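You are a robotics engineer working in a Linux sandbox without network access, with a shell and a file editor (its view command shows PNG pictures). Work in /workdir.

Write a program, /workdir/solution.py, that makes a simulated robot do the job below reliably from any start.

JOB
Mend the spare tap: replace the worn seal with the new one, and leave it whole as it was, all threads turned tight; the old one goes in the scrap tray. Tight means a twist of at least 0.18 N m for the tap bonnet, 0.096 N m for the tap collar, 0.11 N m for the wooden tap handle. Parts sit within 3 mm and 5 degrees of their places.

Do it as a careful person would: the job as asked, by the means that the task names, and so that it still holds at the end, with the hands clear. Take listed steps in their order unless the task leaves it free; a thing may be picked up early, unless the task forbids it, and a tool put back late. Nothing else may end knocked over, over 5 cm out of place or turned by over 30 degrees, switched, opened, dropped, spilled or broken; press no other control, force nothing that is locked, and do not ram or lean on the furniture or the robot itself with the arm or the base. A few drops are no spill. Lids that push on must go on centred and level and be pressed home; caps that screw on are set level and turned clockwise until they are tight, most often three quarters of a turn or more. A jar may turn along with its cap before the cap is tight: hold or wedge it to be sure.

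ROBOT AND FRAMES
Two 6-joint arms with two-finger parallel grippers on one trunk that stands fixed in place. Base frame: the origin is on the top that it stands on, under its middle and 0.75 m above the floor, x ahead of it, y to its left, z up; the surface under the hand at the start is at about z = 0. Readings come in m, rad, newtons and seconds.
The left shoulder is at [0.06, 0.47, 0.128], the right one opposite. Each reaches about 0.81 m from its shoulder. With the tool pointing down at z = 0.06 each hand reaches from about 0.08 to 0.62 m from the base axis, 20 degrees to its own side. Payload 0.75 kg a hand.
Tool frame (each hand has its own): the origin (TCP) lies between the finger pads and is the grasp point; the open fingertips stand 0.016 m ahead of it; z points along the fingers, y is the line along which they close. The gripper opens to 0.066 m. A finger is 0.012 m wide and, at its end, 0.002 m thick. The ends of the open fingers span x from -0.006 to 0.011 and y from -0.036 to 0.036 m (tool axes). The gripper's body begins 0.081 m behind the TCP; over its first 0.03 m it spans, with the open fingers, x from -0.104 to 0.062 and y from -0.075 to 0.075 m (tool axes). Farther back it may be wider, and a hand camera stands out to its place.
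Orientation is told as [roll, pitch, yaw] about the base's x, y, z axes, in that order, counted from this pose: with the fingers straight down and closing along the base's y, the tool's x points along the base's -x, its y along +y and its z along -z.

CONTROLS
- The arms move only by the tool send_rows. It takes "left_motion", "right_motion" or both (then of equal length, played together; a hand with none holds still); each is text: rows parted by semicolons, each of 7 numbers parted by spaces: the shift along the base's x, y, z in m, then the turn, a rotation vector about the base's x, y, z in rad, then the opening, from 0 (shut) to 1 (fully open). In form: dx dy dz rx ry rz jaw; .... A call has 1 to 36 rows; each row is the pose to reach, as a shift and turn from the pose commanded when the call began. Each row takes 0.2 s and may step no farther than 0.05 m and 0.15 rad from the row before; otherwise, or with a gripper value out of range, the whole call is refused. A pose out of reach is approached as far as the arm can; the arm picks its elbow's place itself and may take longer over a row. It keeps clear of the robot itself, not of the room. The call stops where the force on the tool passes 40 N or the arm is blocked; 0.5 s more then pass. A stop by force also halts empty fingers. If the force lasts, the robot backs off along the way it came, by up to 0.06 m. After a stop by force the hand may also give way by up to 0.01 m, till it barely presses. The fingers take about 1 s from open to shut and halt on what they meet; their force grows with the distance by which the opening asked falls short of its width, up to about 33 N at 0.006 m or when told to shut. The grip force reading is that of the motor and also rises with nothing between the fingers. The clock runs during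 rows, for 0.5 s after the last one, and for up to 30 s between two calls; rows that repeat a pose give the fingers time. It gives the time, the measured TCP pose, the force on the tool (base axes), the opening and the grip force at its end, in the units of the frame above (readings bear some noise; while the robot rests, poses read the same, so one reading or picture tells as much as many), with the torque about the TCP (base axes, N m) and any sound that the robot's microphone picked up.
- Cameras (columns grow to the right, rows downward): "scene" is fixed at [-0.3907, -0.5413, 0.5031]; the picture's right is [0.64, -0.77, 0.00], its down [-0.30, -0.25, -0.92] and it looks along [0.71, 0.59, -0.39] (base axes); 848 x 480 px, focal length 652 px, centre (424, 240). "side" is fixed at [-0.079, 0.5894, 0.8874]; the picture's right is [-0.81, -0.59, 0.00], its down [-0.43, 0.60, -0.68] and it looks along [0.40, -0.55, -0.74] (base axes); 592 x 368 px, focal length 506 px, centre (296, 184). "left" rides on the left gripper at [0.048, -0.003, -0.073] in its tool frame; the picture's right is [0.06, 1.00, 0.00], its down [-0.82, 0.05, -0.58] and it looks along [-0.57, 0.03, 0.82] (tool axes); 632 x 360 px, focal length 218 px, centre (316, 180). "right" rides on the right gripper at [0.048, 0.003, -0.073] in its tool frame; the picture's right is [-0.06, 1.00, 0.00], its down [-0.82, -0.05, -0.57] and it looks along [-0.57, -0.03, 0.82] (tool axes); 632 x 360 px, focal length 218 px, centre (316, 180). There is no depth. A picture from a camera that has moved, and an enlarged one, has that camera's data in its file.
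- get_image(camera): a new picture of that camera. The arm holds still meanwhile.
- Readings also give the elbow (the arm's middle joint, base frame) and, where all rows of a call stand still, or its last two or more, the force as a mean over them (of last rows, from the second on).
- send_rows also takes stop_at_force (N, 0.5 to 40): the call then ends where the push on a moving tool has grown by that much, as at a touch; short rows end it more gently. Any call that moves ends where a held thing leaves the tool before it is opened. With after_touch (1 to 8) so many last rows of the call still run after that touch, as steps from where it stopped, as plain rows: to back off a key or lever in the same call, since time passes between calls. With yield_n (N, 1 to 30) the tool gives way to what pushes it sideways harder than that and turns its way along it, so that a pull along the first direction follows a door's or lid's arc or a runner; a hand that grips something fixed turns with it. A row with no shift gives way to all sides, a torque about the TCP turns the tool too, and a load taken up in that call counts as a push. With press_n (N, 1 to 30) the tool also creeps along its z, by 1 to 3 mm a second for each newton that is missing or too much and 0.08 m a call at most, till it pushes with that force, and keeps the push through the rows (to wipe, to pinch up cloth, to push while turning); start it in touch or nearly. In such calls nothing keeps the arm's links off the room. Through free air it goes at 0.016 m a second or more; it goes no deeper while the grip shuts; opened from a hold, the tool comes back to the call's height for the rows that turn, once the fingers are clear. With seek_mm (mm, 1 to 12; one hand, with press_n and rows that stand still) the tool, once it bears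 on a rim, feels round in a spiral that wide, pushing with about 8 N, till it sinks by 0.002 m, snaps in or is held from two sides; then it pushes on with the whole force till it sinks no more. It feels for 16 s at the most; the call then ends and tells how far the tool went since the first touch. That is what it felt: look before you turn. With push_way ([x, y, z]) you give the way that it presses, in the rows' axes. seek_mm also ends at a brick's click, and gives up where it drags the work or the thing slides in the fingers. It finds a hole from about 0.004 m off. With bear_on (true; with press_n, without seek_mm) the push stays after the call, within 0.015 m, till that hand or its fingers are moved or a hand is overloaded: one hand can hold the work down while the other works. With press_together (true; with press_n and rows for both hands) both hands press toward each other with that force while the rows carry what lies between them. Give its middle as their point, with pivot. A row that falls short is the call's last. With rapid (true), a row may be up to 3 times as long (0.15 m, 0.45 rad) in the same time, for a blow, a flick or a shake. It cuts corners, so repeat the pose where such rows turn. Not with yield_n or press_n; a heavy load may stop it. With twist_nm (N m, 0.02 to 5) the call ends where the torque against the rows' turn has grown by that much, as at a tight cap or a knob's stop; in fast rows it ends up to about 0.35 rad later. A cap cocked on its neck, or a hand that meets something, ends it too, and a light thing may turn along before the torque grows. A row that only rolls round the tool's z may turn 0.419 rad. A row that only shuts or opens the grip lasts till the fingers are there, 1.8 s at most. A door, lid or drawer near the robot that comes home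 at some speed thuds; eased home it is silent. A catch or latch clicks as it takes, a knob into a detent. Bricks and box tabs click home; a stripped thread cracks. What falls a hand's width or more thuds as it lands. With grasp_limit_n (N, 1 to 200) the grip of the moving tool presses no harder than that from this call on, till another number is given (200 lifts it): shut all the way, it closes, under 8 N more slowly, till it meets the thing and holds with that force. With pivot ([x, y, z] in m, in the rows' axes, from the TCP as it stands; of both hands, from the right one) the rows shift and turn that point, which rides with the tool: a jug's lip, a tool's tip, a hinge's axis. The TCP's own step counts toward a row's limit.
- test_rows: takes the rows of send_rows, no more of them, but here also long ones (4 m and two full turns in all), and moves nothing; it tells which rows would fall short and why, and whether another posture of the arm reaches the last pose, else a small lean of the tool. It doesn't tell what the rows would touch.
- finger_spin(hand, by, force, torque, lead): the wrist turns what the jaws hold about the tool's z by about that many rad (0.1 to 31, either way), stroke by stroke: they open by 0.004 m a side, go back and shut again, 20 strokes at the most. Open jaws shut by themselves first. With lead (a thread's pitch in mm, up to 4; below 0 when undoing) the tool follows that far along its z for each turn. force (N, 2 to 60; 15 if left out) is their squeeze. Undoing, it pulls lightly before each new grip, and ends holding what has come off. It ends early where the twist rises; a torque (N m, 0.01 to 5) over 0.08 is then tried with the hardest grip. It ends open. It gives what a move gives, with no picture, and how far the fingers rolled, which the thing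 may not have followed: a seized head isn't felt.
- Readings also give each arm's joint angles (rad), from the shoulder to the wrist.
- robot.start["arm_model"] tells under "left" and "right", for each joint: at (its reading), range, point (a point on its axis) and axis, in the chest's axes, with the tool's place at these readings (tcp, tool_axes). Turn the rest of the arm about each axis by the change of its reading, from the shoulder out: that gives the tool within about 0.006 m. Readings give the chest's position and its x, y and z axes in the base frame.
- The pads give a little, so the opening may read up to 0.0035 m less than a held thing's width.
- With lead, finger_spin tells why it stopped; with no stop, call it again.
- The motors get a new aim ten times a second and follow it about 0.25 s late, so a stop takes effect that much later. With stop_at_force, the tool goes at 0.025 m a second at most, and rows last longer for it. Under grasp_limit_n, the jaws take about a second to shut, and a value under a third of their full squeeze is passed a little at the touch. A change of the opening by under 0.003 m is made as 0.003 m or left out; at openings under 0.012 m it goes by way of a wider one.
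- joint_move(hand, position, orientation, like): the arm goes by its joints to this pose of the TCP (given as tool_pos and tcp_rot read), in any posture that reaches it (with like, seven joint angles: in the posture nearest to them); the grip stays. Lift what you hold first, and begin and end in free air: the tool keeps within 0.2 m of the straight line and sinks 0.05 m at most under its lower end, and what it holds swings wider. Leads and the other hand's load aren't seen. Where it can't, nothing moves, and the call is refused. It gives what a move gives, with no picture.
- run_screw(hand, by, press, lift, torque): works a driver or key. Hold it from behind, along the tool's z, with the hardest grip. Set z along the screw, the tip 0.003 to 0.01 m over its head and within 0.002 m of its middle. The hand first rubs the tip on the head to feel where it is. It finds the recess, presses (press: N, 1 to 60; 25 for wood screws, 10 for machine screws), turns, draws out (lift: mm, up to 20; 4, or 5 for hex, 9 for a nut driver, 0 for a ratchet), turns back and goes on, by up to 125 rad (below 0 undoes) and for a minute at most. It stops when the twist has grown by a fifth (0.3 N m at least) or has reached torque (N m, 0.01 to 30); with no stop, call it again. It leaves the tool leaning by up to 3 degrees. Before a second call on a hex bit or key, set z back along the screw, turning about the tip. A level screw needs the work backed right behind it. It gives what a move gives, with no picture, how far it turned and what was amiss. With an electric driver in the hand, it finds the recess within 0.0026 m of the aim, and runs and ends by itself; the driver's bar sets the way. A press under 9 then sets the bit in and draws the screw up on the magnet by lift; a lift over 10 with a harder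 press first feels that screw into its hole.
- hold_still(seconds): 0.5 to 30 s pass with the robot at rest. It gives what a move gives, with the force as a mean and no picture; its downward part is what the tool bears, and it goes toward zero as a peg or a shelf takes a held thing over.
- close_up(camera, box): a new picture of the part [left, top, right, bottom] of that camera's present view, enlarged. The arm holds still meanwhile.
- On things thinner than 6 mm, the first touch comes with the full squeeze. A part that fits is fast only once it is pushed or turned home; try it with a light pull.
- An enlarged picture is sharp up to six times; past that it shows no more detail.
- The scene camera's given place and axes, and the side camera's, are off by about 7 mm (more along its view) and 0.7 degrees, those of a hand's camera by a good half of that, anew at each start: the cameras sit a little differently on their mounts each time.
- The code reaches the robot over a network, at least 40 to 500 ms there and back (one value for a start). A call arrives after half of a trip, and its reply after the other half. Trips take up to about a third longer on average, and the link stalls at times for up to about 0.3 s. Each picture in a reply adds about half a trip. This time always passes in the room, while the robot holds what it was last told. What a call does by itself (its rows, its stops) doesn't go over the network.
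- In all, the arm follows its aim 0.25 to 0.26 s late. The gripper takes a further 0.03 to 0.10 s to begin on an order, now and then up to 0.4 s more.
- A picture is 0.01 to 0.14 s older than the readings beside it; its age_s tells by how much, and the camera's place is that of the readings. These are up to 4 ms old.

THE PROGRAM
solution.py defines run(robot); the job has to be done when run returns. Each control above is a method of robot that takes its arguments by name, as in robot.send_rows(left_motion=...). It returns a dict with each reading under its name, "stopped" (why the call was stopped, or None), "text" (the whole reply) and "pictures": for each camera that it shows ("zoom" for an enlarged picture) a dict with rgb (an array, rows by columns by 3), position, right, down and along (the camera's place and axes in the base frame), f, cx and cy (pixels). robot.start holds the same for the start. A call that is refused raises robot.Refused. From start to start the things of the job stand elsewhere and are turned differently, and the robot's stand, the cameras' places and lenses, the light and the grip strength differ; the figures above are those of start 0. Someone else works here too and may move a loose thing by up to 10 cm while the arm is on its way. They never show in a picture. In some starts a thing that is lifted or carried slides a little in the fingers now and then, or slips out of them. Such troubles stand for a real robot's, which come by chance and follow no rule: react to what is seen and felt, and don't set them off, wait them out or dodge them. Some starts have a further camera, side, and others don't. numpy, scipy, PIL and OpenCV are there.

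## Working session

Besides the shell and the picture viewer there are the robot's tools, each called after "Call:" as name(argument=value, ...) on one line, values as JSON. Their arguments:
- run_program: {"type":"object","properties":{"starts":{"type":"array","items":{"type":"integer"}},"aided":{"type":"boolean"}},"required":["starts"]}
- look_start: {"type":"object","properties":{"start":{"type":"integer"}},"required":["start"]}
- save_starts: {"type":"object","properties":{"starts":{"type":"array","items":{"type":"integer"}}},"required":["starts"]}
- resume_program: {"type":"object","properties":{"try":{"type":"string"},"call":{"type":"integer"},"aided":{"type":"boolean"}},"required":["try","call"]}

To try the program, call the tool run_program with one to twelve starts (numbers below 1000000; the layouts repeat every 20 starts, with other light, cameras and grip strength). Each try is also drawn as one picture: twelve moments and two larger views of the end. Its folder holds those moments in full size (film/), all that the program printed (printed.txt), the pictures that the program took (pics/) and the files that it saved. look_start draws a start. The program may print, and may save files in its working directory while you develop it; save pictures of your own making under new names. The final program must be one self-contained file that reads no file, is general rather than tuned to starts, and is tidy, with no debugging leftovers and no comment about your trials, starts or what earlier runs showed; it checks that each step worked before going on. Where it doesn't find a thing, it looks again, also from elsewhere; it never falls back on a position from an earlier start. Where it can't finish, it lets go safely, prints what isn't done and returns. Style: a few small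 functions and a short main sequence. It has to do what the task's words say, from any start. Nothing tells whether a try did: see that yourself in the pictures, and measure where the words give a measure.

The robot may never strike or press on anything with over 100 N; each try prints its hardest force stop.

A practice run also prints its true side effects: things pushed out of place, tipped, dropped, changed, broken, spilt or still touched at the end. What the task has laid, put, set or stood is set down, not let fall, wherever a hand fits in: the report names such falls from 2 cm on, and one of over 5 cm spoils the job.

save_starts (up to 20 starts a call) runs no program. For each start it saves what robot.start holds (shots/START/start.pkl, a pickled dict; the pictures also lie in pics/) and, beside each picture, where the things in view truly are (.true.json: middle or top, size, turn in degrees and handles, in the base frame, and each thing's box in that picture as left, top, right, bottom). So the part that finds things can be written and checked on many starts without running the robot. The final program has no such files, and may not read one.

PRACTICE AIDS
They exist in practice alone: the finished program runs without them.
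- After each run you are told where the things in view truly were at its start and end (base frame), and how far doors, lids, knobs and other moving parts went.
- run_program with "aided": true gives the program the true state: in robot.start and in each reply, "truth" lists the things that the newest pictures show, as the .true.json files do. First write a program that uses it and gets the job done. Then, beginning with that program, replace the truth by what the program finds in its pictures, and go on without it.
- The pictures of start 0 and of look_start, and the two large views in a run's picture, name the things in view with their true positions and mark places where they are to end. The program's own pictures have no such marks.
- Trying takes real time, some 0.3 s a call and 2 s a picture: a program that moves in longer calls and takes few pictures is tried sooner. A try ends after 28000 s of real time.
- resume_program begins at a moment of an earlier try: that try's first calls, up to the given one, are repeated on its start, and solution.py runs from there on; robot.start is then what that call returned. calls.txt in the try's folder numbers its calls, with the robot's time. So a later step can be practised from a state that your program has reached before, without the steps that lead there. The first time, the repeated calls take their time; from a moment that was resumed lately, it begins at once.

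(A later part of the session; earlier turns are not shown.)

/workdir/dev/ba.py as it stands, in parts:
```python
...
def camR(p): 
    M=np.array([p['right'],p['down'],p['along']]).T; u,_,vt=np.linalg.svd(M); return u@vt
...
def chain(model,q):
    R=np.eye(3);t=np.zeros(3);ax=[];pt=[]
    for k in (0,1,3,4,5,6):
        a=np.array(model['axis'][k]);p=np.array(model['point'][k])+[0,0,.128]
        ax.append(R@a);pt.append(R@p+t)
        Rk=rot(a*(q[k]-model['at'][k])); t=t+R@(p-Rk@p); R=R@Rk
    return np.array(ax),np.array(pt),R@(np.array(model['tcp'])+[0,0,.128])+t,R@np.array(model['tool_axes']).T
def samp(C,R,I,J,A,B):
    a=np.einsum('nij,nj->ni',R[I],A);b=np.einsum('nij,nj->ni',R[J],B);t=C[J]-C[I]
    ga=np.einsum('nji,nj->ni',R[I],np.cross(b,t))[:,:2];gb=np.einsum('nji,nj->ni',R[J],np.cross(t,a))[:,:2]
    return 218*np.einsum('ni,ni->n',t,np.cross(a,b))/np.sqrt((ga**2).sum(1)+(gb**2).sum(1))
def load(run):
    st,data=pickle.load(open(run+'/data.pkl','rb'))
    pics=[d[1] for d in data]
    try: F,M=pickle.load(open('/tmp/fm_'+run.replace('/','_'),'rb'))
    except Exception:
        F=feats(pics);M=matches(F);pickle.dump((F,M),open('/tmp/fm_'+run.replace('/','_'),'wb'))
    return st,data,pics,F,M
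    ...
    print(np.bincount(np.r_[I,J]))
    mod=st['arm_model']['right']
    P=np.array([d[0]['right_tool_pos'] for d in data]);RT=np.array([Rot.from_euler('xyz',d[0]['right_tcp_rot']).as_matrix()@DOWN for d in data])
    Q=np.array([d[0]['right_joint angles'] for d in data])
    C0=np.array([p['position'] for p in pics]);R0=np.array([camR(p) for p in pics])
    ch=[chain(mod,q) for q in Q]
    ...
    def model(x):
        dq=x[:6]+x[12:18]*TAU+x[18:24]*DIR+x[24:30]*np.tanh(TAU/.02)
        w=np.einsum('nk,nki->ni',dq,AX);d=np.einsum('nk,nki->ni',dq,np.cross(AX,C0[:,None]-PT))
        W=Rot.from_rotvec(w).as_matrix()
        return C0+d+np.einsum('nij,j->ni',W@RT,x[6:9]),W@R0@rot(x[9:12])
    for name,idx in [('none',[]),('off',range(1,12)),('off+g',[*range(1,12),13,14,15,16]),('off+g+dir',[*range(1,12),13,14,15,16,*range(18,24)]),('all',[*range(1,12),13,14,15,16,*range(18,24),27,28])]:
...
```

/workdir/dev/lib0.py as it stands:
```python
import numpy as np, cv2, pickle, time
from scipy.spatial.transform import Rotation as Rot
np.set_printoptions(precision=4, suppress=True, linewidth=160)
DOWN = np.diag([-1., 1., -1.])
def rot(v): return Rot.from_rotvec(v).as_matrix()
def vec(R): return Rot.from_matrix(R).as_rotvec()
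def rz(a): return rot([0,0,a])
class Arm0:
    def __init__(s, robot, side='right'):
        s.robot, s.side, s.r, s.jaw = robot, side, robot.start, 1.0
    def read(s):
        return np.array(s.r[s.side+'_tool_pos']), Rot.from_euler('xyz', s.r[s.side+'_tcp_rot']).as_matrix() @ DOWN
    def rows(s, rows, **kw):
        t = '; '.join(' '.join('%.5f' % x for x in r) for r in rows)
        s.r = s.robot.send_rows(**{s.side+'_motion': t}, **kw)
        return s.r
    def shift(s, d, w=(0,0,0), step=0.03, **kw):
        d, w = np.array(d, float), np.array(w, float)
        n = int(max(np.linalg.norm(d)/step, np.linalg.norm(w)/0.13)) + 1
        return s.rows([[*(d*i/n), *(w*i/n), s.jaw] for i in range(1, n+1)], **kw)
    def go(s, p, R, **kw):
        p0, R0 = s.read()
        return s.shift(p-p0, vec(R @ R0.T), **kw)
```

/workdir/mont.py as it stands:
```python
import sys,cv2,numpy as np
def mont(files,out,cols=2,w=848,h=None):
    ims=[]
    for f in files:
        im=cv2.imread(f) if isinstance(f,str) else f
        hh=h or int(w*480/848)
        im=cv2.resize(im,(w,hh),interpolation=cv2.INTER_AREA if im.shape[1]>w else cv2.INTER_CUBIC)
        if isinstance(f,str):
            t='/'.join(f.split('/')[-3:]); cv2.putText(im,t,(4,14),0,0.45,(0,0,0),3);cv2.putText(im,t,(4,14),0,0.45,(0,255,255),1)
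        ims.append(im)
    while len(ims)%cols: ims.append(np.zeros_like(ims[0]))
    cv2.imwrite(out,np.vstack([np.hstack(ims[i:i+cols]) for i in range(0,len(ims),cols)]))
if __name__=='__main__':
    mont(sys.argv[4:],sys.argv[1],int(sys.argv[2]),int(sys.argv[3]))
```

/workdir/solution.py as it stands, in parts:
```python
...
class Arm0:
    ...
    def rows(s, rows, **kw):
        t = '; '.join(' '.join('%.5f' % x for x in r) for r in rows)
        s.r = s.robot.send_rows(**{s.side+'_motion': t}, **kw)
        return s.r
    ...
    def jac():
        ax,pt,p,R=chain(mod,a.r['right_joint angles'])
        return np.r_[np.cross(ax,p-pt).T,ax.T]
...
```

```bash
cd /workdir; cat > dev/ba2.py <<'E'
from ba import *
run=sys.argv[1]
st,data,pics,F,M=load(run)
mod=st['arm_model']['right']
P=np.array([d[0]['right_tool_pos'] for d in data]);RT=np.array([Rot.from_euler('xyz',d[0]['right_tcp_rot']).as_matrix()@DOWN for d in data])
Q=np.array([d[0]['right_joint angles'] for d in data])
C0=np.array([p['position'] for p in pics]);R0=np.array([camR(p) for p in pics])
ch=[chain(mod,q) for q in Q];AX=np.array([c[0] for c in ch]);PT=np.array([c[1] for c in ch])
TAU=np.einsum('nki,ni->nk',AX,np.cross(RT[:,:,2],[0,0,-1]))*[0,0,0,1,1,0]
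def model(x):
    dq=x[:6]+x[12]*TAU
    w=np.einsum('nk,nki->ni',dq,AX);d=np.einsum('nk,nki->ni',dq,np.cross(AX,C0[:,None]-PT))
    W=Rot.from_rotvec(w).as_matrix()
    return C0+d+np.einsum('nij,j->ni',W@RT,x[6:9]),W@R0@rot(x[9:12]),np.einsum('nk,nki->ni',dq,np.cross(AX,P[:,None]-PT)),w
sig=np.array([1e-4,.02,.02,.03,.03,.05,.005,.005,.005,.007,.007,.007,.005])
def solve(S):
    MM=[m for m in M if m[0] in S and m[1] in S]
    I=np.concatenate([[i]*len(m) for i,j,m in MM]);J=np.concatenate([[j]*len(m) for i,j,m in MM])
    A=np.concatenate([F[i][0][m[:,0]] for i,j,m in MM]);B=np.concatenate([F[j][0][m[:,1]] for i,j,m in MM])
    def f(y):
        e=samp(*model(y*sig)[:2],I,J,A,B)/.4
        return np.r_[np.sign(e)*np.sqrt(np.log1p(e*e)),y]
    return least_squares(f,np.zeros(13)).x*sig
x0=solve(range(36));m0=model(x0);print(np.degrees(x0[:6]),x0[6:9]*1000,np.degrees(x0[9:]))
print(repr(x0.round(5).tolist()))
rng=np.random.default_rng(0)
for nh,nl in [(8,0),(12,0),(16,0),(8,4),(12,4),(12,8)]:
    E=[]
    for k in range(15):
        S=list(rng.choice(21,nh,replace=False))+list(21+rng.choice(15,nl,replace=False))
        x=solve(S);m=model(x)
        E.append(np.r_[(x-x0)[6:9]*1000,(m[2]-m0[2])[30]*1000,((m[2]-m0[2])[0]-(m[2]-m0[2])[30])*1000,np.degrees((m[3]-m0[3])[30])])
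    print(nh,nl,np.sqrt((np.array(E)**2).mean(0)).round(2))
E
cd /workdir; python3 dev/ba2.py runs/003_start0; python3 dev/ba2.py runs/003_start9
```

```text
[ 0.      0.3096  0.2908  0.896  -0.4639 -2.2413] [-5.1203 -1.5998  3.3671] [ 0.0284  0.2827 -0.6739  0.2898]
[0.0, 0.0054, 0.00508, 0.01564, -0.0081, -0.03912, -0.00512, -0.0016, 0.00337, 0.0005, 0.00493, -0.01176, 0.00506]
8 0 [0.66 0.77 1.63 0.67 0.71 1.61 0.45 0.82 0.56 0.27 0.25 0.57]
12 0 [0.32 0.49 1.26 0.31 0.31 1.02 0.24 0.56 0.35 0.15 0.16 0.52]
16 0 [0.32 0.47 0.77 0.27 0.26 0.71 0.15 0.43 0.25 0.1  0.11 0.54]
8 4 [0.36 0.58 1.45 0.45 0.47 1.65 0.35 0.86 0.58 0.24 0.28 0.67]
12 4 [0.22 0.52 0.77 0.28 0.34 1.05 0.25 0.55 0.36 0.15 0.18 0.52]
12 8 [0.24 0.44 0.84 0.27 0.27 0.75 0.16 0.39 0.26 0.1  0.12 0.53]
[ 0.      0.5776 -0.6014 -0.2918 -1.8725 -0.6298] [-4.3389 -1.9412  5.1151] [ 0.4061 -0.0244  0.0286  0.0675]
[0.0, 0.01008, -0.0105, -0.00509, -0.03268, -0.01099, -0.00434, -0.00194, 0.00512, 0.00709, -0.00043, 0.0005, 0.00118]
8 0 [0.31 0.23 1.12 0.25 0.33 0.82 0.23 0.4  0.17 0.08 0.06 0.09]
12 0 [0.17 0.23 0.47 0.16 0.19 0.43 0.12 0.21 0.07 0.03 0.03 0.07]
16 0 [0.13 0.12 0.5  0.13 0.14 0.23 0.06 0.11 0.06 0.02 0.03 0.1 ]
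8 4 [0.46 0.23 0.8  0.2  0.22 0.62 0.14 0.3  0.17 0.07 0.06 0.08]
12 4 [0.23 0.15 0.37 0.16 0.17 0.42 0.11 0.2  0.1  0.04 0.04 0.06]
12 8 [0.17 0.2  0.41 0.14 0.13 0.26 0.07 0.12 0.1  0.05 0.03 0.1 ]
```

```bash
cd /workdir
cat > dev/core.py <<'E'
import itertools

import cv2
import numpy as np
from scipy.optimize import least_squares
from scipy.spatial.transform import Rotation

UP = np.array([0., 0., 1.])
DOWN = np.diag([-1., 1., -1.])
SPAN = 0.066
TIP = 0.016
JOINTS = (0, 1, 3, 4, 5, 6)
SLACK = np.array([2.5, 9, 8, 1, 4, 3]) / 1000


class Trouble(Exception):
    """A step did not work."""


def rot(vector):
    return Rotation.from_rotvec(vector).as_matrix()


def vec(matrix):
    return Rotation.from_matrix(matrix).as_rotvec()


def norm(v):
    return np.linalg.norm(v, axis=-1)


def unit(v):
    return v / (norm(v)[..., None] + 1e-12)


def at(place, z):
    return np.array([place[0], place[1], z])


def heading(angle):
    return np.stack([np.cos(angle), np.sin(angle), 0 * angle], -1)


def upright(yaw):
    return rot(yaw * UP) @ DOWN


def camera_axes(picture):
    return Rotation.from_matrix(np.array([picture[k] for k in ("right", "down", "along")]).T).as_matrix()


class View:
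    def __init__(self, picture, place=None, axes=None):
        self.rgb, self.f = picture["rgb"], picture["f"]
        self.centre = np.array([picture["cx"], picture["cy"]]) - 0.5
        self.place = np.array(picture["position"]) if place is None else place
        self.axes = camera_axes(picture) if axes is None else axes

    def pixel(self, points):
        seen = (points - self.place) @ self.axes
        return seen[..., :2] / np.maximum(seen[..., 2:], 1e-3) * self.f + self.centre

    def ray(self, pixel):
        flat = (np.asarray(pixel) - self.centre) / self.f
        return np.concatenate([flat, np.ones_like(flat[..., :1])], -1) @ self.axes.T

    def on_level(self, pixel, z):
        ray = self.ray(pixel)
        return self.place + ray * (z - self.place[2]) / np.minimum(ray[..., 2:], -1e-3)

    def scale(self, point):
        return self.f / ((point - self.place) @ self.axes[:, 2])

    def box(self, point, radius):
        size = np.array(self.rgb.shape[1::-1])
        half = size * np.clip(radius * self.scale(point) / size[1], 1 / 12, 0.45)
        middle = np.clip(self.pixel(point), half, size - half)
        return [int(round(v)) for v in (*(middle - half), *(middle + half))]


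class Arm:
    def __init__(self, robot, side):
        self.robot, self.side, self.reply = robot, side, robot.start
        self.model = robot.start["arm_model"][side]
        self.chest = np.array(robot.start["chest position"])
        self.shoulder = self.chest + self.model["point"][1]
        self.errors = np.zeros(13)
        self.slack = np.zeros(6)
        self.jaw = 1.0
        self.picture = robot.start["pictures"][side]
        place, axes = self.reading()
        self.mount = axes.T @ (self.picture["position"] - place), axes.T @ camera_axes(self.picture)

    def get(self, name):
        return np.array(self.reply[f"{self.side}_{name}"])

    def reading(self):
        return self.get("tool_pos"), Rotation.from_euler("xyz", self.get("tcp_rot")).as_matrix() @ DOWN

    def jacobian(self):
        turn, shift, columns = np.eye(3), np.zeros(3), []
        change = self.get("joint angles") - self.model["at"]
        for k in JOINTS:
            axis, point = np.array(self.model["axis"][k]), self.chest + self.model["point"][k]
            columns.append([*np.cross(turn @ axis, self.get("tool_pos") - turn @ point - shift), *turn @ axis])
            step = rot(axis * change[k])
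            turn, shift = turn @ step, shift + turn @ (point - step @ point)
        return np.array(columns).T

    def corrected(self, place, axes, jacobian):
        sag = np.cross(UP, axes[:, 2]) @ jacobian[3:] * [0, 0, 0, 1, 1, 0]
        twist = jacobian @ (self.errors[:6] + self.errors[12] * sag)
        return place + twist[:3], rot(twist[3:]) @ axes

    def pose(self):
        return self.corrected(*self.reading(), self.jacobian())

    def camera(self, place, axes):
        return place + axes @ (self.mount[0] + self.errors[6:9]), axes @ self.mount[1] @ rot(self.errors[9:12])

    def view(self, picture, jacobian):
        axes = camera_axes(picture) @ self.mount[1].T
        tool = self.corrected(picture["position"] - axes @ self.mount[0], axes, jacobian)
        view = View(picture, *self.camera(*tool))
        view.tool = tool
        return view

    def look(self, point=None, radius=0.03):
        if point is None:
            picture = self.picture = self.robot.get_image(camera=self.side)["pictures"][self.side]
        else:
            box = View(self.picture, *self.camera(*self.pose())).box(point, radius)
            picture = self.robot.close_up(camera=self.side, box=box)["pictures"]["zoom"]
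        return self.view(picture, self.jacobian())

    def send(self, rows, **options):
        place, axes = self.reading()
        text = "; ".join(" ".join(f"{v:.5f}" for v in (*row, self.jaw)) for row in rows)
        self.reply = self.robot.send_rows(**{self.side + "_motion": text}, **options)
        now, turned = self.reading()
        missed = np.r_[place + rows[-1][:3] - now, vec(rot(rows[-1][3:]) @ axes @ turned.T)]
        self.slack = np.clip(self.slack + self.joint_steps(missed), -SLACK, SLACK)

    def joint_steps(self, twist):
        return np.linalg.lstsq(self.jacobian(), twist, rcond=0.01)[0]

    def shift(self, shift, turn=(0, 0, 0), pace=0.03, **options):
        twist = np.r_[shift, turn]
        count = int(max(norm(twist[:3]) / pace, norm(twist[3:]) / 0.14)) + 1
        self.send([twist * (k + 1) / count for k in range(count)], **options)

    def off(self, place, axes):
        now, turned = self.pose()
        return np.r_[place - now, vec(axes @ turned.T)]

    def go(self, place, axes, **options):
        twist = self.off(place, axes)
        self.shift(twist[:3], twist[3:], **options)

    def nudge(self, twist):
        steps = self.joint_steps(twist)
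        steps += 0.6 * (np.sign(steps) * SLACK - self.slack) * np.minimum(abs(steps) / 0.003, 1)
        twist = self.jacobian() @ steps
        self.shift(twist[:3], twist[3:], pace=0.01)

    def settle(self, place, axes, within=0.0006, tries=8):
        for _ in range(tries):
            twist = self.off(place, axes)
            if norm(twist[:2]) < within and abs(twist[2]) < 1.5 * within and norm(twist[3:5]) < 15 * within:
                break
            self.nudge(0.8 * twist)
        return self.off(place, axes)

    def bearing(self, place):
        return np.arctan2(place[1] - self.shoulder[1], place[0] - self.shoulder[0])


def features(view):
    mask = np.full(view.rgb.shape[:2], 255, np.uint8)
    cv2.fillPoly(mask, np.array([[[0, 165], [275, 110], [200, 360], [0, 360]],
                                 [[632, 155], [365, 108], [440, 360], [632, 360]]]), 0)
    sift = cv2.SIFT_create(1200, contrastThreshold=0.01, enable_precise_upscale=True)
    points, marks = sift.detectAndCompute(cv2.cvtColor(view.rgb, cv2.COLOR_RGB2GRAY), mask)
    flat = (np.array([p.pt for p in points]) - view.centre) / view.f
    return np.c_[flat, np.ones(len(flat))], np.sqrt(marks / marks.sum(1, keepdims=True))


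def pair_up(views):
    found, pairs = [features(view) for view in views], []
    for i, j in itertools.combinations(range(len(views)), 2):
        near = cv2.BFMatcher().knnMatch(found[i][1], found[j][1], k=2)
        good = np.array([(a.queryIdx, a.trainIdx) for a, b in near if a.distance < 0.7 * b.distance])
        if len(good) >= 20:
            a, b = found[i][0][good[:, 0]], found[j][0][good[:, 1]]
            _, kept = cv2.findEssentialMat(a[:, :2], b[:, :2], np.eye(3), cv2.USAC_MAGSAC, 0.999, 1 / views[i].f)
            if kept is not None and kept.sum() >= 15:
                pairs.append((i, j, a[kept.ravel() > 0], b[kept.ravel() > 0]))
    return pairs


def ray_gaps(first, second, a, b):
    a, b, base = a @ first.axes.T, b @ second.axes.T, second.place - first.place
    slopes = np.c_[(np.cross(b, base) @ first.axes)[:, :2], (np.cross(base, a) @ second.axes)[:, :2]]
    return first.f * (np.cross(a, b) @ base) / norm(slopes)


SURVEY = [(0.75, 0.36, 0.32, 0.0, 0.0, 0.0), (0.40, 0.30, 0.33, 0.45, -0.25, 0.3), (0.55, 0.18, 0.31, 0.1, -0.45, -0.6),
          (1.10, 0.18, 0.34, 0.3, 0.0, -0.2), (1.40, 0.30, 0.31, -0.3, -0.3, 0.2), (1.35, 0.46, 0.32, 0.3, -0.4, -0.7),
          (1.15, 0.43, 0.30, 0.0, 0.1, 0.0), (1.05, 0.52, 0.33, 0.5, -0.1, 0.3), (1.05, 0.34, 0.31, -0.2, -0.45, 1.1),
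          (0.80, 0.24, 0.30, -0.15, 0.2, 0.7), (0.50, 0.22, 0.36, 0.2, -0.3, 1.2), (0.55, 0.38, 0.32, 0.15, -0.1, 1.6),
          (0.80, 0.32, 0.31, 0.4, 0.25, 0.6), (0.95, 0.27, 0.31, 0.0, 0.0, 0.2)]
SPREAD = np.array([1e-4, .02, .02, .03, .03, .05, .005, .005, .005, .005, .005, .005, .005])


def calibrate(arm):
    shots = []
    for bearing, reach, z, roll, pitch, yaw in SURVEY:
        arm.go(at(arm.shoulder + reach * heading(bearing), z), rot([roll, pitch, 0]) @ upright(yaw))
        arm.look()
        shots.append((arm.picture, arm.jacobian()))
    pairs = pair_up([arm.view(*shot) for shot in shots])

    def misfit(scaled):
        arm.errors = scaled * SPREAD
        views = [arm.view(*shot) for shot in shots]
        gaps = np.concatenate([ray_gaps(views[i], views[j], a, b) for i, j, a, b in pairs]) / 0.4
        return np.r_[np.sign(gaps) * np.sqrt(np.log1p(gaps ** 2)), scaled]

    result = least_squares(misfit, np.zeros(13))
    arm.errors = result.x * SPREAD
    log('calib', len(pairs), len(result.fun), np.median(abs(result.fun)), arm.errors.round(5).tolist(), '\n sd', np.sqrt(np.diag(np.linalg.inv(result.jac.T @ result.jac))) * SPREAD * 1000)
    return shots
E
cat > dev/dbg.py <<'E'
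import pickle, time
np.set_printoptions(precision=4, suppress=True, linewidth=200)
def log(*a):
    with open('log.txt','a') as f: print(*a,file=f)
_n=[0]
def keep(name,v,**kw):
    _n[0]+=1
    d={k:x for k,x in vars(v).items() if k in('rgb','f','centre','place','axes','tool','gap')}; d.update(kw)
    pickle.dump(d,open('v%03d_%s.pkl'%(_n[0],name),'wb')); cv2.imwrite('v%03d_%s.jpg'%(_n[0],name),v.rgb[...,::-1]); return v
def truth(r):
    return {t['name']:t for t in r.get('truth',[])}
def spy(robot,name,p,rad=0.06,cam='scene',_c={}):
    if cam not in _c: _c[cam]=View(robot.start['pictures'][cam] if cam in robot.start['pictures'] else robot.get_image(camera=cam)['pictures'][cam])
    r=robot.close_up(camera=cam,box=_c[cam].box(np.array(p),rad)); keep('spy_'+name,View(r['pictures']['zoom']))
    log('   truth',name,[(t['name'].split()[-1] if 'seal' not in t['name'] else t['name'],t['centre'],t['yaw'],t['tilt']) for t in r.get('truth',[]) if t['name'] not in('tap scrap','spare tap leaflet','scrap tray','seal board')])
    return truth(r)
def state(arm,tag):
    p,R=arm.pose()
    log(tag,'t',arm.reply['clock'],'p',(p*1000).round(1),'tilt',np.degrees(R[:2,2]).round(1),'gap',arm.get('finger_gap'),'gf',arm.get('grasp_force'),'F',arm.get('force'),'T',arm.get('torque'),'q6',arm.get('joint angles')[6],arm.reply['stopped'] or '')
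def extra(r):
    return ' | '.join(l for l in r['text'].split('\n') if not l.startswith(('left','right','chest','clock')))
E
cat dev/core.py dev/dbg.py > solution.py; cat >> solution.py <<'E'
def run(robot):
    left=Arm(robot,'left'); arm=Arm(robot,'right')
    T=truth(robot.start)
    left.go(at(left.pose()[0],.33),upright(0)); left.go(np.array([.28,.50,.33]),upright(0))
    arm.go(at(arm.pose()[0],.32),upright(0))
    shots=calibrate(arm)
    pickle.dump((robot.start,shots,arm.errors),open('calib.pkl','wb'))
    tap=np.array(T['spare tap stand']['centre'])
    for yaw in (0.3,1.5):
        arm.go(at(tap-.03*heading(arm.bearing(tap)),.28),upright(yaw))
        keep('wide',arm.look()); keep('tap',arm.look(at(tap,.17),.07))
    p=at(tap-.1*heading(arm.bearing(tap)),.28)
    arm.go(p,upright(1.0)); arm.go(at(p,.2),upright(1.0));keep('wide',arm.look()); keep('tap',arm.look(at(tap,.15),.1))
    for g in (1,.5,.15):
        arm.jaw=g; arm.shift([0,0,0]);state(arm,'jaw')
        p,R=arm.pose()
        keep('fing',arm.look(p+R[:,2]*.008,.026),gap=arm.get('finger_gap'))
E
```

```text
(no output)
```

Call:
run_program(starts=[0,9,14,4], aided=true)

```text
start 0: the program ran to its end; ended at 43 s after 47 calls; force stops 0; side effects: none; picture: runs/005_start0/film.png
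truly, at the start (base frame, m): spare tap stand middle [0.217, -0.089, 0.076], turned -87.0 degrees; new seal middle [0.195, -0.315, 0.027], turned -108.0 degrees; tap bonnet middle [0.217, -0.089, 0.117], turned -87.0 degrees; tap collar middle [0.217, -0.089, 0.14], turned -87.0 degrees; wooden tap handle middle [0.217, -0.089, 0.193], turned -87.0 degrees; tap scrap top [0.232, 0.118, 0.004], turned -73.0 degrees; spare tap leaflet middle [0.49, -0.146, 0.133], turned -100.0 degrees; seal board middle [0.195, -0.315, 0.017], turned -108.0 degrees
truly, at the end (base frame, m): spare tap stand middle [0.217, -0.089, 0.076], turned -87.0 degrees; new seal middle [0.195, -0.315, 0.027], turned -108.0 degrees; tap bonnet middle [0.217, -0.089, 0.117], turned -87.0 degrees; tap collar middle [0.217, -0.089, 0.14], turned -87.0 degrees; wooden tap handle middle [0.217, -0.089, 0.193], turned -87.0 degrees; tap scrap top [0.232, 0.118, 0.004], turned -73.0 degrees; seal board middle [0.195, -0.315, 0.017], turned -108.0 degrees; spare tap leaflet middle [0.49, -0.146, 0.133], turned -100.0 degrees; scrap tray middle [0.232, 0.118, 0.013], turned -73.0 degrees

start 9: the program ran to its end; ended at 50 s after 47 calls; force stops 0; side effects: none; picture: runs/005_start9/film.png
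truly, at the start (base frame, m): spare tap stand middle [0.209, -0.052, 0.076], turned -114.0 degrees; new seal middle [0.245, -0.299, 0.027], turned -106.0 degrees; tap bonnet middle [0.209, -0.052, 0.117], turned -114.0 degrees; tap collar middle [0.209, -0.052, 0.14], turned -114.0 degrees; wooden tap handle middle [0.209, -0.052, 0.193], turned -114.0 degrees; tap scrap top [0.311, 0.203, 0.004], turned -110.0 degrees; scrap tray middle [0.311, 0.203, 0.013], turned -110.0 degrees; seal board middle [0.245, -0.299, 0.017], turned -106.0 degrees; spare tap leaflet middle [0.542, -0.006, 0.133], turned -94.0 degrees
truly, at the end (base frame, m): spare tap stand middle [0.209, -0.052, 0.076], turned -114.0 degrees; new seal middle [0.245, -0.299, 0.027], turned -106.0 degrees; tap bonnet middle [0.209, -0.052, 0.117], turned -114.0 degrees; tap collar middle [0.209, -0.052, 0.14], turned -114.0 degrees; wooden tap handle middle [0.209, -0.052, 0.193], turned -114.0 degrees; tap scrap top [0.311, 0.203, 0.004], turned -110.0 degrees; seal board middle [0.245, -0.299, 0.017], turned -106.0 degrees; spare tap leaflet middle [0.542, -0.006, 0.133], turned -94.0 degrees; scrap tray middle [0.311, 0.203, 0.013], turned -110.0 degrees

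start 14: the program ran to its end; ended at 48 s after 47 calls; force stops 0; side effects: none; picture: runs/005_start14/film.png
truly, at the start (base frame, m): spare tap stand middle [0.325, -0.018, 0.076], turned -145.0 degrees; new seal middle [0.298, -0.221, 0.027], turned -76.0 degrees; tap bonnet middle [0.325, -0.018, 0.117], turned -145.0 degrees; tap collar middle [0.325, -0.018, 0.14], turned -145.0 degrees; wooden tap handle middle [0.325, -0.018, 0.193], turned -145.0 degrees; tap scrap top [0.306, 0.22, 0.004], turned -106.0 degrees; scrap tray middle [0.306, 0.22, 0.013], turned -106.0 degrees; seal board middle [0.298, -0.221, 0.017], turned -76.0 degrees; spare tap leaflet middle [0.593, -0.049, 0.133], turned -82.0 degrees
truly, at the end (base frame, m): spare tap stand middle [0.325, -0.018, 0.076], turned -145.0 degrees; new seal middle [0.298, -0.221, 0.027], turned -76.0 degrees; tap bonnet middle [0.325, -0.018, 0.117], turned -145.0 degrees; tap collar middle [0.325, -0.018, 0.14], turned -145.0 degrees; wooden tap handle middle [0.325, -0.018, 0.193], turned -145.0 degrees; tap scrap top [0.306, 0.22, 0.004], turned -106.0 degrees; seal board middle [0.298, -0.221, 0.017], turned -76.0 degrees; spare tap leaflet middle [0.593, -0.049, 0.133], turned -82.0 degrees; scrap tray middle [0.306, 0.22, 0.013], turned -106.0 degrees

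start 4: the program ran to its end; ended at 63 s after 47 calls; force stops 0; side effects: none; picture: runs/005_start4/film.png
truly, at the start (base frame, m): spare tap stand middle [0.167, -0.066, 0.076], turned -55.0 degrees; new seal middle [0.095, -0.314, 0.027], turned -102.0 degrees; tap bonnet middle [0.167, -0.066, 0.117], turned -55.0 degrees; tap collar middle [0.167, -0.066, 0.14], turned -55.0 degrees; wooden tap handle middle [0.167, -0.066, 0.193], turned -55.0 degrees; tap scrap top [0.131, 0.139, 0.004], turned -86.0 degrees; spare tap leaflet middle [0.393, -0.054, 0.133], turned -88.0 degrees; scrap tray middle [0.131, 0.139, 0.013], turned -86.0 degrees; seal board middle [0.095, -0.314, 0.017], turned -102.0 degrees
truly, at the end (base frame, m): spare tap stand middle [0.167, -0.066, 0.076], turned -55.0 degrees; new seal middle [0.095, -0.314, 0.027], turned -102.0 degrees; tap bonnet middle [0.167, -0.066, 0.117], turned -55.0 degrees; tap collar middle [0.167, -0.066, 0.14], turned -55.0 degrees; wooden tap handle middle [0.167, -0.066, 0.193], turned -55.0 degrees; tap scrap top [0.131, 0.139, 0.004], turned -86.0 degrees; seal board middle [0.095, -0.314, 0.017], turned -102.0 degrees; spare tap leaflet middle [0.393, -0.054, 0.133], turned -88.0 degrees; scrap tray middle [0.131, 0.139, 0.013], turned -86.0 degrees
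```

```bash
cd /workdir; cat runs/005*/log.txt; python3 mont.py /tmp/a.png 3 632 runs/005_start0/v*.jpg
```

```text
calib 73 3236 0.40175845312738834 [0.0, 0.00024, 0.0064, 0.01564, -0.00881, -0.05305, -0.0051, -0.00069, 0.00164, -0.0001, -0.00328, -0.00059, 0.0006] 
 sd [0.1    0.7958 0.5888 0.1117 0.4174 4.9324 0.1396 0.2426 0.3235 0.3142 2.8449 4.0294 0.6336]
jaw t 40.0 p [ 176.4 -183.5  201.1] tilt [ 0.1 -0. ] gap 0.0661 gf 0.1 F [1.1 3.6 1.5] T [-0.05 -0.02 -0.01] q6 0.244 
jaw t 41.4 p [ 176.4 -183.6  201. ] tilt [ 0.1 -0. ] gap 0.0331 gf 0.0 F [-0.1  1.5  0.7] T [ 0.01  0.   -0.01] q6 0.244 
jaw t 42.6 p [ 176.3 -183.7  201. ] tilt [ 0.1 -0. ] gap 0.0099 gf 0.0 F [0.9 2.1 0.1] T [ 0.05  0.   -0.03] q6 0.244 
calib 74 3131 0.46590652262155224 [-0.0, -0.00474, 0.0, -0.00683, -0.04186, 0.02927, 0.00173, -0.00242, 0.00022, 0.00296, -0.00314, 0.00075, 0.00089] 
 sd [0.1    0.8377 0.6157 0.1412 0.4124 4.825  0.16   0.2855 0.3927 0.3354 2.7793 3.9142 0.7321]
jaw t 44.7 p [ 275.4 -106.3  199.2] tilt [ 0.1 -0.1] gap 0.066 gf 0.0 F [3.2 4.1 0.9] T [-0.07  0.08  0.03] q6 0.009 
jaw t 46.0 p [ 275.3 -106.4  199.3] tilt [ 0.1 -0.1] gap 0.033 gf 0.1 F [1.4 2.8 0.5] T [ 0.07 -0.04 -0.03] q6 0.009 
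jaw t 47.4 p [ 275.3 -106.5  199.4] tilt [ 0.1 -0.1] gap 0.01 gf 0.1 F [1.9 3.4 0. ] T [ 0.07 -0.06 -0.01] q6 0.009 
calib 64 3022 0.4552139758352378 [-0.0, -0.00393, 0.00186, 0.05693, -0.02712, 0.0247, 0.00723, 0.00091, -0.00542, -0.00835, -0.00691, -0.00223, 0.00127] 
 sd [0.1    0.7581 0.6328 0.1187 0.5069 4.8181 0.1138 0.2885 0.2912 0.3163 2.7958 3.9081 0.6493]
jaw t 58.4 p [ 138.8 -166.9  200.5] tilt [-0.4 -0.6] gap 0.0659 gf 0.0 F [ 0.7  3.1 -0.1] T [-0.09  0.04 -0.01] q6 0.312 
jaw t 60.4 p [ 138.7 -166.8  200.5] tilt [-0.4 -0.6] gap 0.0329 gf 0.1 F [ 0.   1.9 -0.4] T [-0.08 -0.03 -0.05] q6 0.312 
jaw t 62.2 p [ 138.7 -166.6  200.5] tilt [-0.3 -0.5] gap 0.01 gf 0.1 F [1.2 2.1 0.7] T [-0.1  -0.01 -0.01] q6 0.312 
calib 73 3621 0.3961804937327915 [0.0, 0.00951, -0.01058, -0.0063, -0.03349, -0.01611, -0.00449, -0.00129, 0.0043, 0.00751, -0.00409, 0.00405, 0.00048] 
 sd [0.1    0.6939 0.5873 0.1136 0.4504 4.7811 0.1437 0.2522 0.3647 0.3    2.7539 3.8933 0.6491]
jaw t 46.9 p [ 174.9 -148.2  200. ] tilt [-0.1 -0.1] gap 0.0659 gf 0.0 F [0.1 3.2 0.7] T [-0.01 -0.05 -0.03] q6 0.241 
jaw t 48.4 p [ 175.  -147.9  200.7] tilt [0.  0.3] gap 0.0331 gf 0.1 F [1.7 4.5 1.5] T [-0.12  0.04 -0.02] q6 0.241 
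jaw t 49.9 p [ 174.7 -148.1  200.4] tilt [-0.3  0.3] gap 0.0101 gf 0.0 F [1.2 3.5 1.5] T [-0.07 -0.04  0.  ] q6 0.237 
```

View /tmp/a.png

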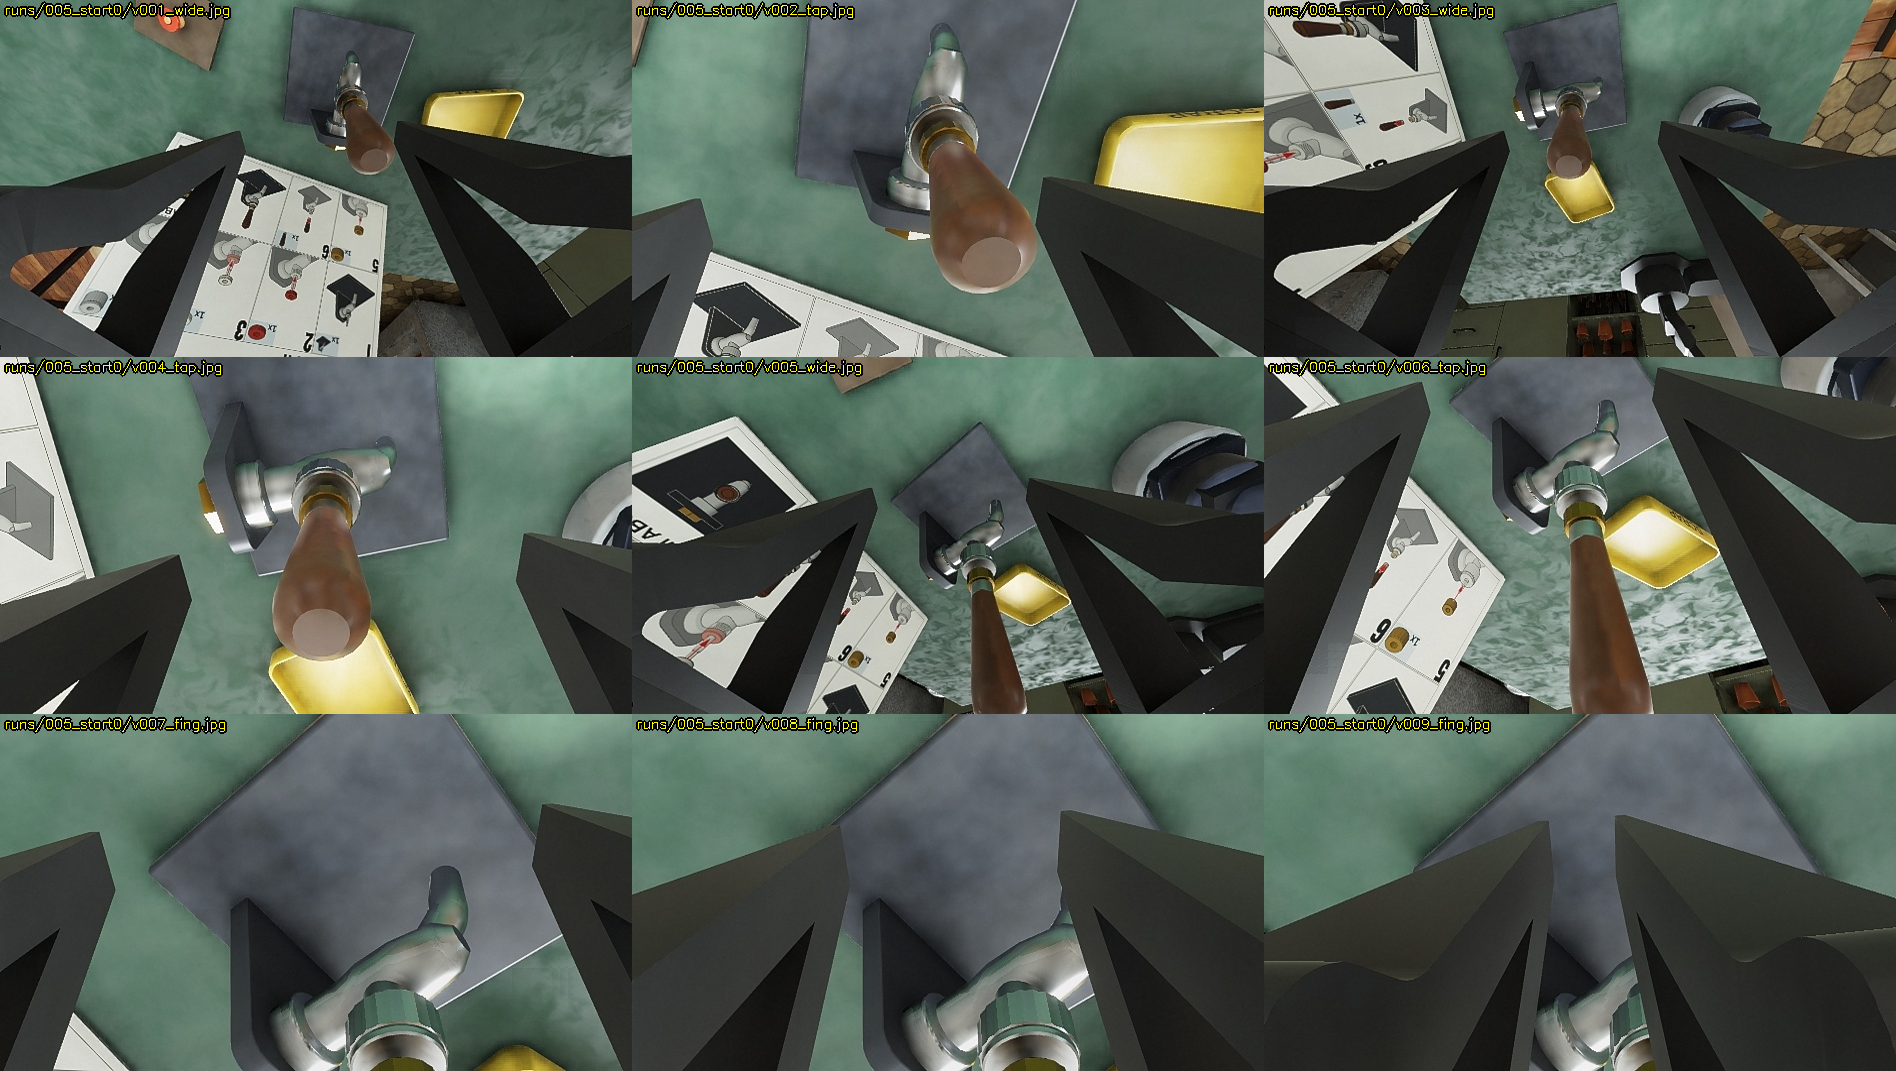

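```bash
cd /workdir; cat > dev/vision.py <<'E'


def outline(shape, eye):
    """Points and tangents of the edges that a turned shape shows to an eye, in the shape's own frame."""
    profile, tops, fronts = shape
    toward, far = np.arctan2(eye[1], eye[0]), max(norm(eye[:2]), 1e-6)
    points, tangents = [], []
    for (r0, z0), (r1, z1) in zip(profile, profile[1:]):
        cosine = (r0 + (r1 - r0) / (z1 - z0 + 1e-9) * (eye[2] - z0)) / far
        share = np.linspace(0, 1, int((z1 - z0) * far / norm(eye) / 1.5) + 2)[1:-1, None]
        for side in (-1, 1) if abs(cosine) < 1 else ():
            out = heading(toward + side * np.arccos(cosine))
            points.append(r0 * out + z0 * UP + share * ((r1 - r0) * out + (z1 - z0) * UP))
            tangents.append(unit((r1 - r0) * out + (z1 - z0) * UP) + 0 * share)
    for r, z in tops + fronts:
        angles = toward + np.linspace(-np.pi, np.pi, int(r * 3) + 16, endpoint=False)
        points.append(r * heading(angles) + z * UP)
        tangents.append(heading(angles + np.pi / 2))
    points, tangents = np.concatenate(points), np.concatenate(tangents)
    radii, heights = np.array(profile).T
    probes = points[:, None] + unit(eye - points)[:, None] * np.geomspace(0.7, 100, 24)[:, None]
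    hidden = (norm(probes[..., :2]) < np.interp(probes[..., 2], heights, radii, 0, 0) - 0.1).any(1)
    return points[~hidden] / 1000, tangents[~hidden]


def edge_field(view, blur):
    """Direction of the colour edges as a doubled angle, weighted by how clear they are."""
    smooth = cv2.GaussianBlur(np.sqrt(view.rgb.astype(np.float32) + 10), (0, 0), blur)
    gx, gy = (cv2.Sobel(smooth, -1, k, 1 - k) * blur / 8 for k in (1, 0))
    field = np.dstack([(gx * gx - gy * gy).sum(2), (2 * gx * gy).sum(2)])
    size = np.sqrt(norm(field))[..., None] + 1e-6
    return (field / size / (size + 0.15)).astype(np.float32)


def sample(image, pixels):
    flat = pixels.reshape(-1, pixels.shape[-2], 2).astype(np.float32)
    return cv2.remap(image, flat, None, cv2.INTER_LINEAR)


def edge_match(view, field, shape, places, axes):
    middle = places.mean(0)
    points, tangents = (v @ axes.T for v in outline(shape, (view.place - middle) @ axes * 1000))
    u, v = unit(view.pixel(middle + points + 1e-4 * tangents) - view.pixel(middle + points)).T
    found = sample(field, view.pixel(places[:, None] + points))
    return (found * np.c_[v * v - u * u, -2 * u * v]).sum(2).mean(1)


def fit(views, shape, guess, span, axes=np.eye(3), step=0.001):
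    """The place within span (x, y, z) of a guess where a shape's outline lies best on the pictures' edges, and how well."""
    span = np.array(span, float)
    while True:
        grid = np.meshgrid(*(np.arange(-n, n + 1) * step for n in np.ceil(span / step)))
        places = guess + np.stack(grid, -1).reshape(-1, 3)
        scores = np.mean([edge_match(view, edge_field(view, max(0.8, 0.6 * step * view.scale(guess))), shape, places, axes)
                          for view in views], 0)
        guess = places[scores.argmax()]
        if step < 0.00015:
            return guess, scores.max()
        span, step = (span > 0) * step * 1.5, step / 3
E
cat > dev/off.py <<'E'
import glob,sys,json
for f in ('core','vision','dbg'): exec(open('/workdir/dev/%s.py'%f).read())
sys.path.insert(0,'/workdir')
from mont import mont
log=print
def lv(f):
    v=View.__new__(View); vars(v).update(pickle.load(open(f,'rb'))); v.name=f; return v
def lvs(p): return [lv(f) for f in sorted(glob.glob(p+'.pkl'))]
def draw(v,shape,p,axes=np.eye(3),im=None,col=(255,0,255),k=1):
    if im is None: im=cv2.resize(np.ascontiguousarray(v.rgb[...,::-1]),None,fx=k,fy=k,interpolation=cv2.INTER_CUBIC)
    pts,_=outline(shape,(v.place-p)@axes*1000)
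    for u in v.pixel(p+pts@axes.T): cv2.circle(im,tuple(int(round(x*16)) for x in np.clip((u+.5)*k-.5,-1e4,1e4)),16,col,-1,cv2.LINE_AA,4)
    return im
def true0(s):
    T={}
    for f in glob.glob('/workdir/shots/%d/pics/*.true.json'%(s%20)):
        for t in json.load(open(f))['things']: T[t['name']]=t
    return T
E
cat > /tmp/t.py <<'E'
exec(open('dev/off.py').read())
HANDLE=([(9.5,0),(9.5,11),(12,40),(15,78),(13.5,86),(8,93)],[(8,93)],[(9.5,0),(9.5,11)])
ims=[]
for s in (0,9,14,4):
    V=lvs(f'runs/005_start{s}/v*tap'); t=np.array(true0(s)['spare tap stand']['centre'])
    S=np.array([.06,-.47])
    for v in V:
        p,sc=fit([v],HANDLE,at(t,.146),[.02,.02,0]); print(s,p*1000,round(sc,2),(norm(p[:2]-S)-norm(t[:2]-S))*1000)
        ims.append(draw(v,HANDLE,p))
    print(fit(V,HANDLE,p,[.003,.003,.003]))
    for v in lvs(f'runs/005_start{s}/v*fing')[:2]:
        im=np.ascontiguousarray(v.rgb[...,::-1]);im=cv2.convertScaleAbs(im,alpha=1.5)
        for x,y in itertools.product((-.003,.003),(-1,1)):
            cv2.circle(im,tuple(v.pixel(v.tool[0]+v.tool[1]@[x,y*v.gap/2,TIP]).round().astype(int)),2,(0,0,255),-1)
    cv2.imwrite(f'/tmp/f{s}.png',im)
mont(ims[:6]+[f'/tmp/f{s}.png' for s in (0,9,14,4)],'/tmp/a.png',3,632,360)
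E
python3 /tmp/t.py
```

```text
0 [215.     -86.7778 146.    ] 0.63 1.3014192395406354
0 [215.     -87.2222 146.    ] 0.66 0.8894339798473094
0 [214.7778 -86.2222 146.    ] 0.57 1.7333266344788378
(array([ 0.2151, -0.0866,  0.1451]), np.float64(0.5948644831274159))
9 [218.5556 -53.3333 146.    ] 0.68 2.0526325811545676
9 [218.3333 -53.8889 146.    ] 0.63 1.4543664296272074
9 [218.1111 -52.8889 146.    ] 0.52 2.3103188196060276
(array([ 0.2184, -0.0533,  0.1459]), np.float64(0.5896948250949345))
14 [334.5556 -18.     146.    ] 0.7 4.897147234844912
14 [333.1111 -20.     146.    ] 0.6 2.437933370402434
14 [335.1111 -16.7778 146.    ] 0.59 6.230200019204601
(array([ 0.3339, -0.0184,  0.1473]), np.float64(0.5468594888991742))
4 [161.5556 -61.7778 146.    ] 0.48 2.735427215034003
4 [162.8889 -63.3333 146.    ] 0.51 1.5510936552604049
4 [162.3333 -62.7778 146.    ] 0.6 1.9539560518831989
(array([ 0.1636, -0.0599,  0.1418]), np.float64(0.5816883952691477))
```

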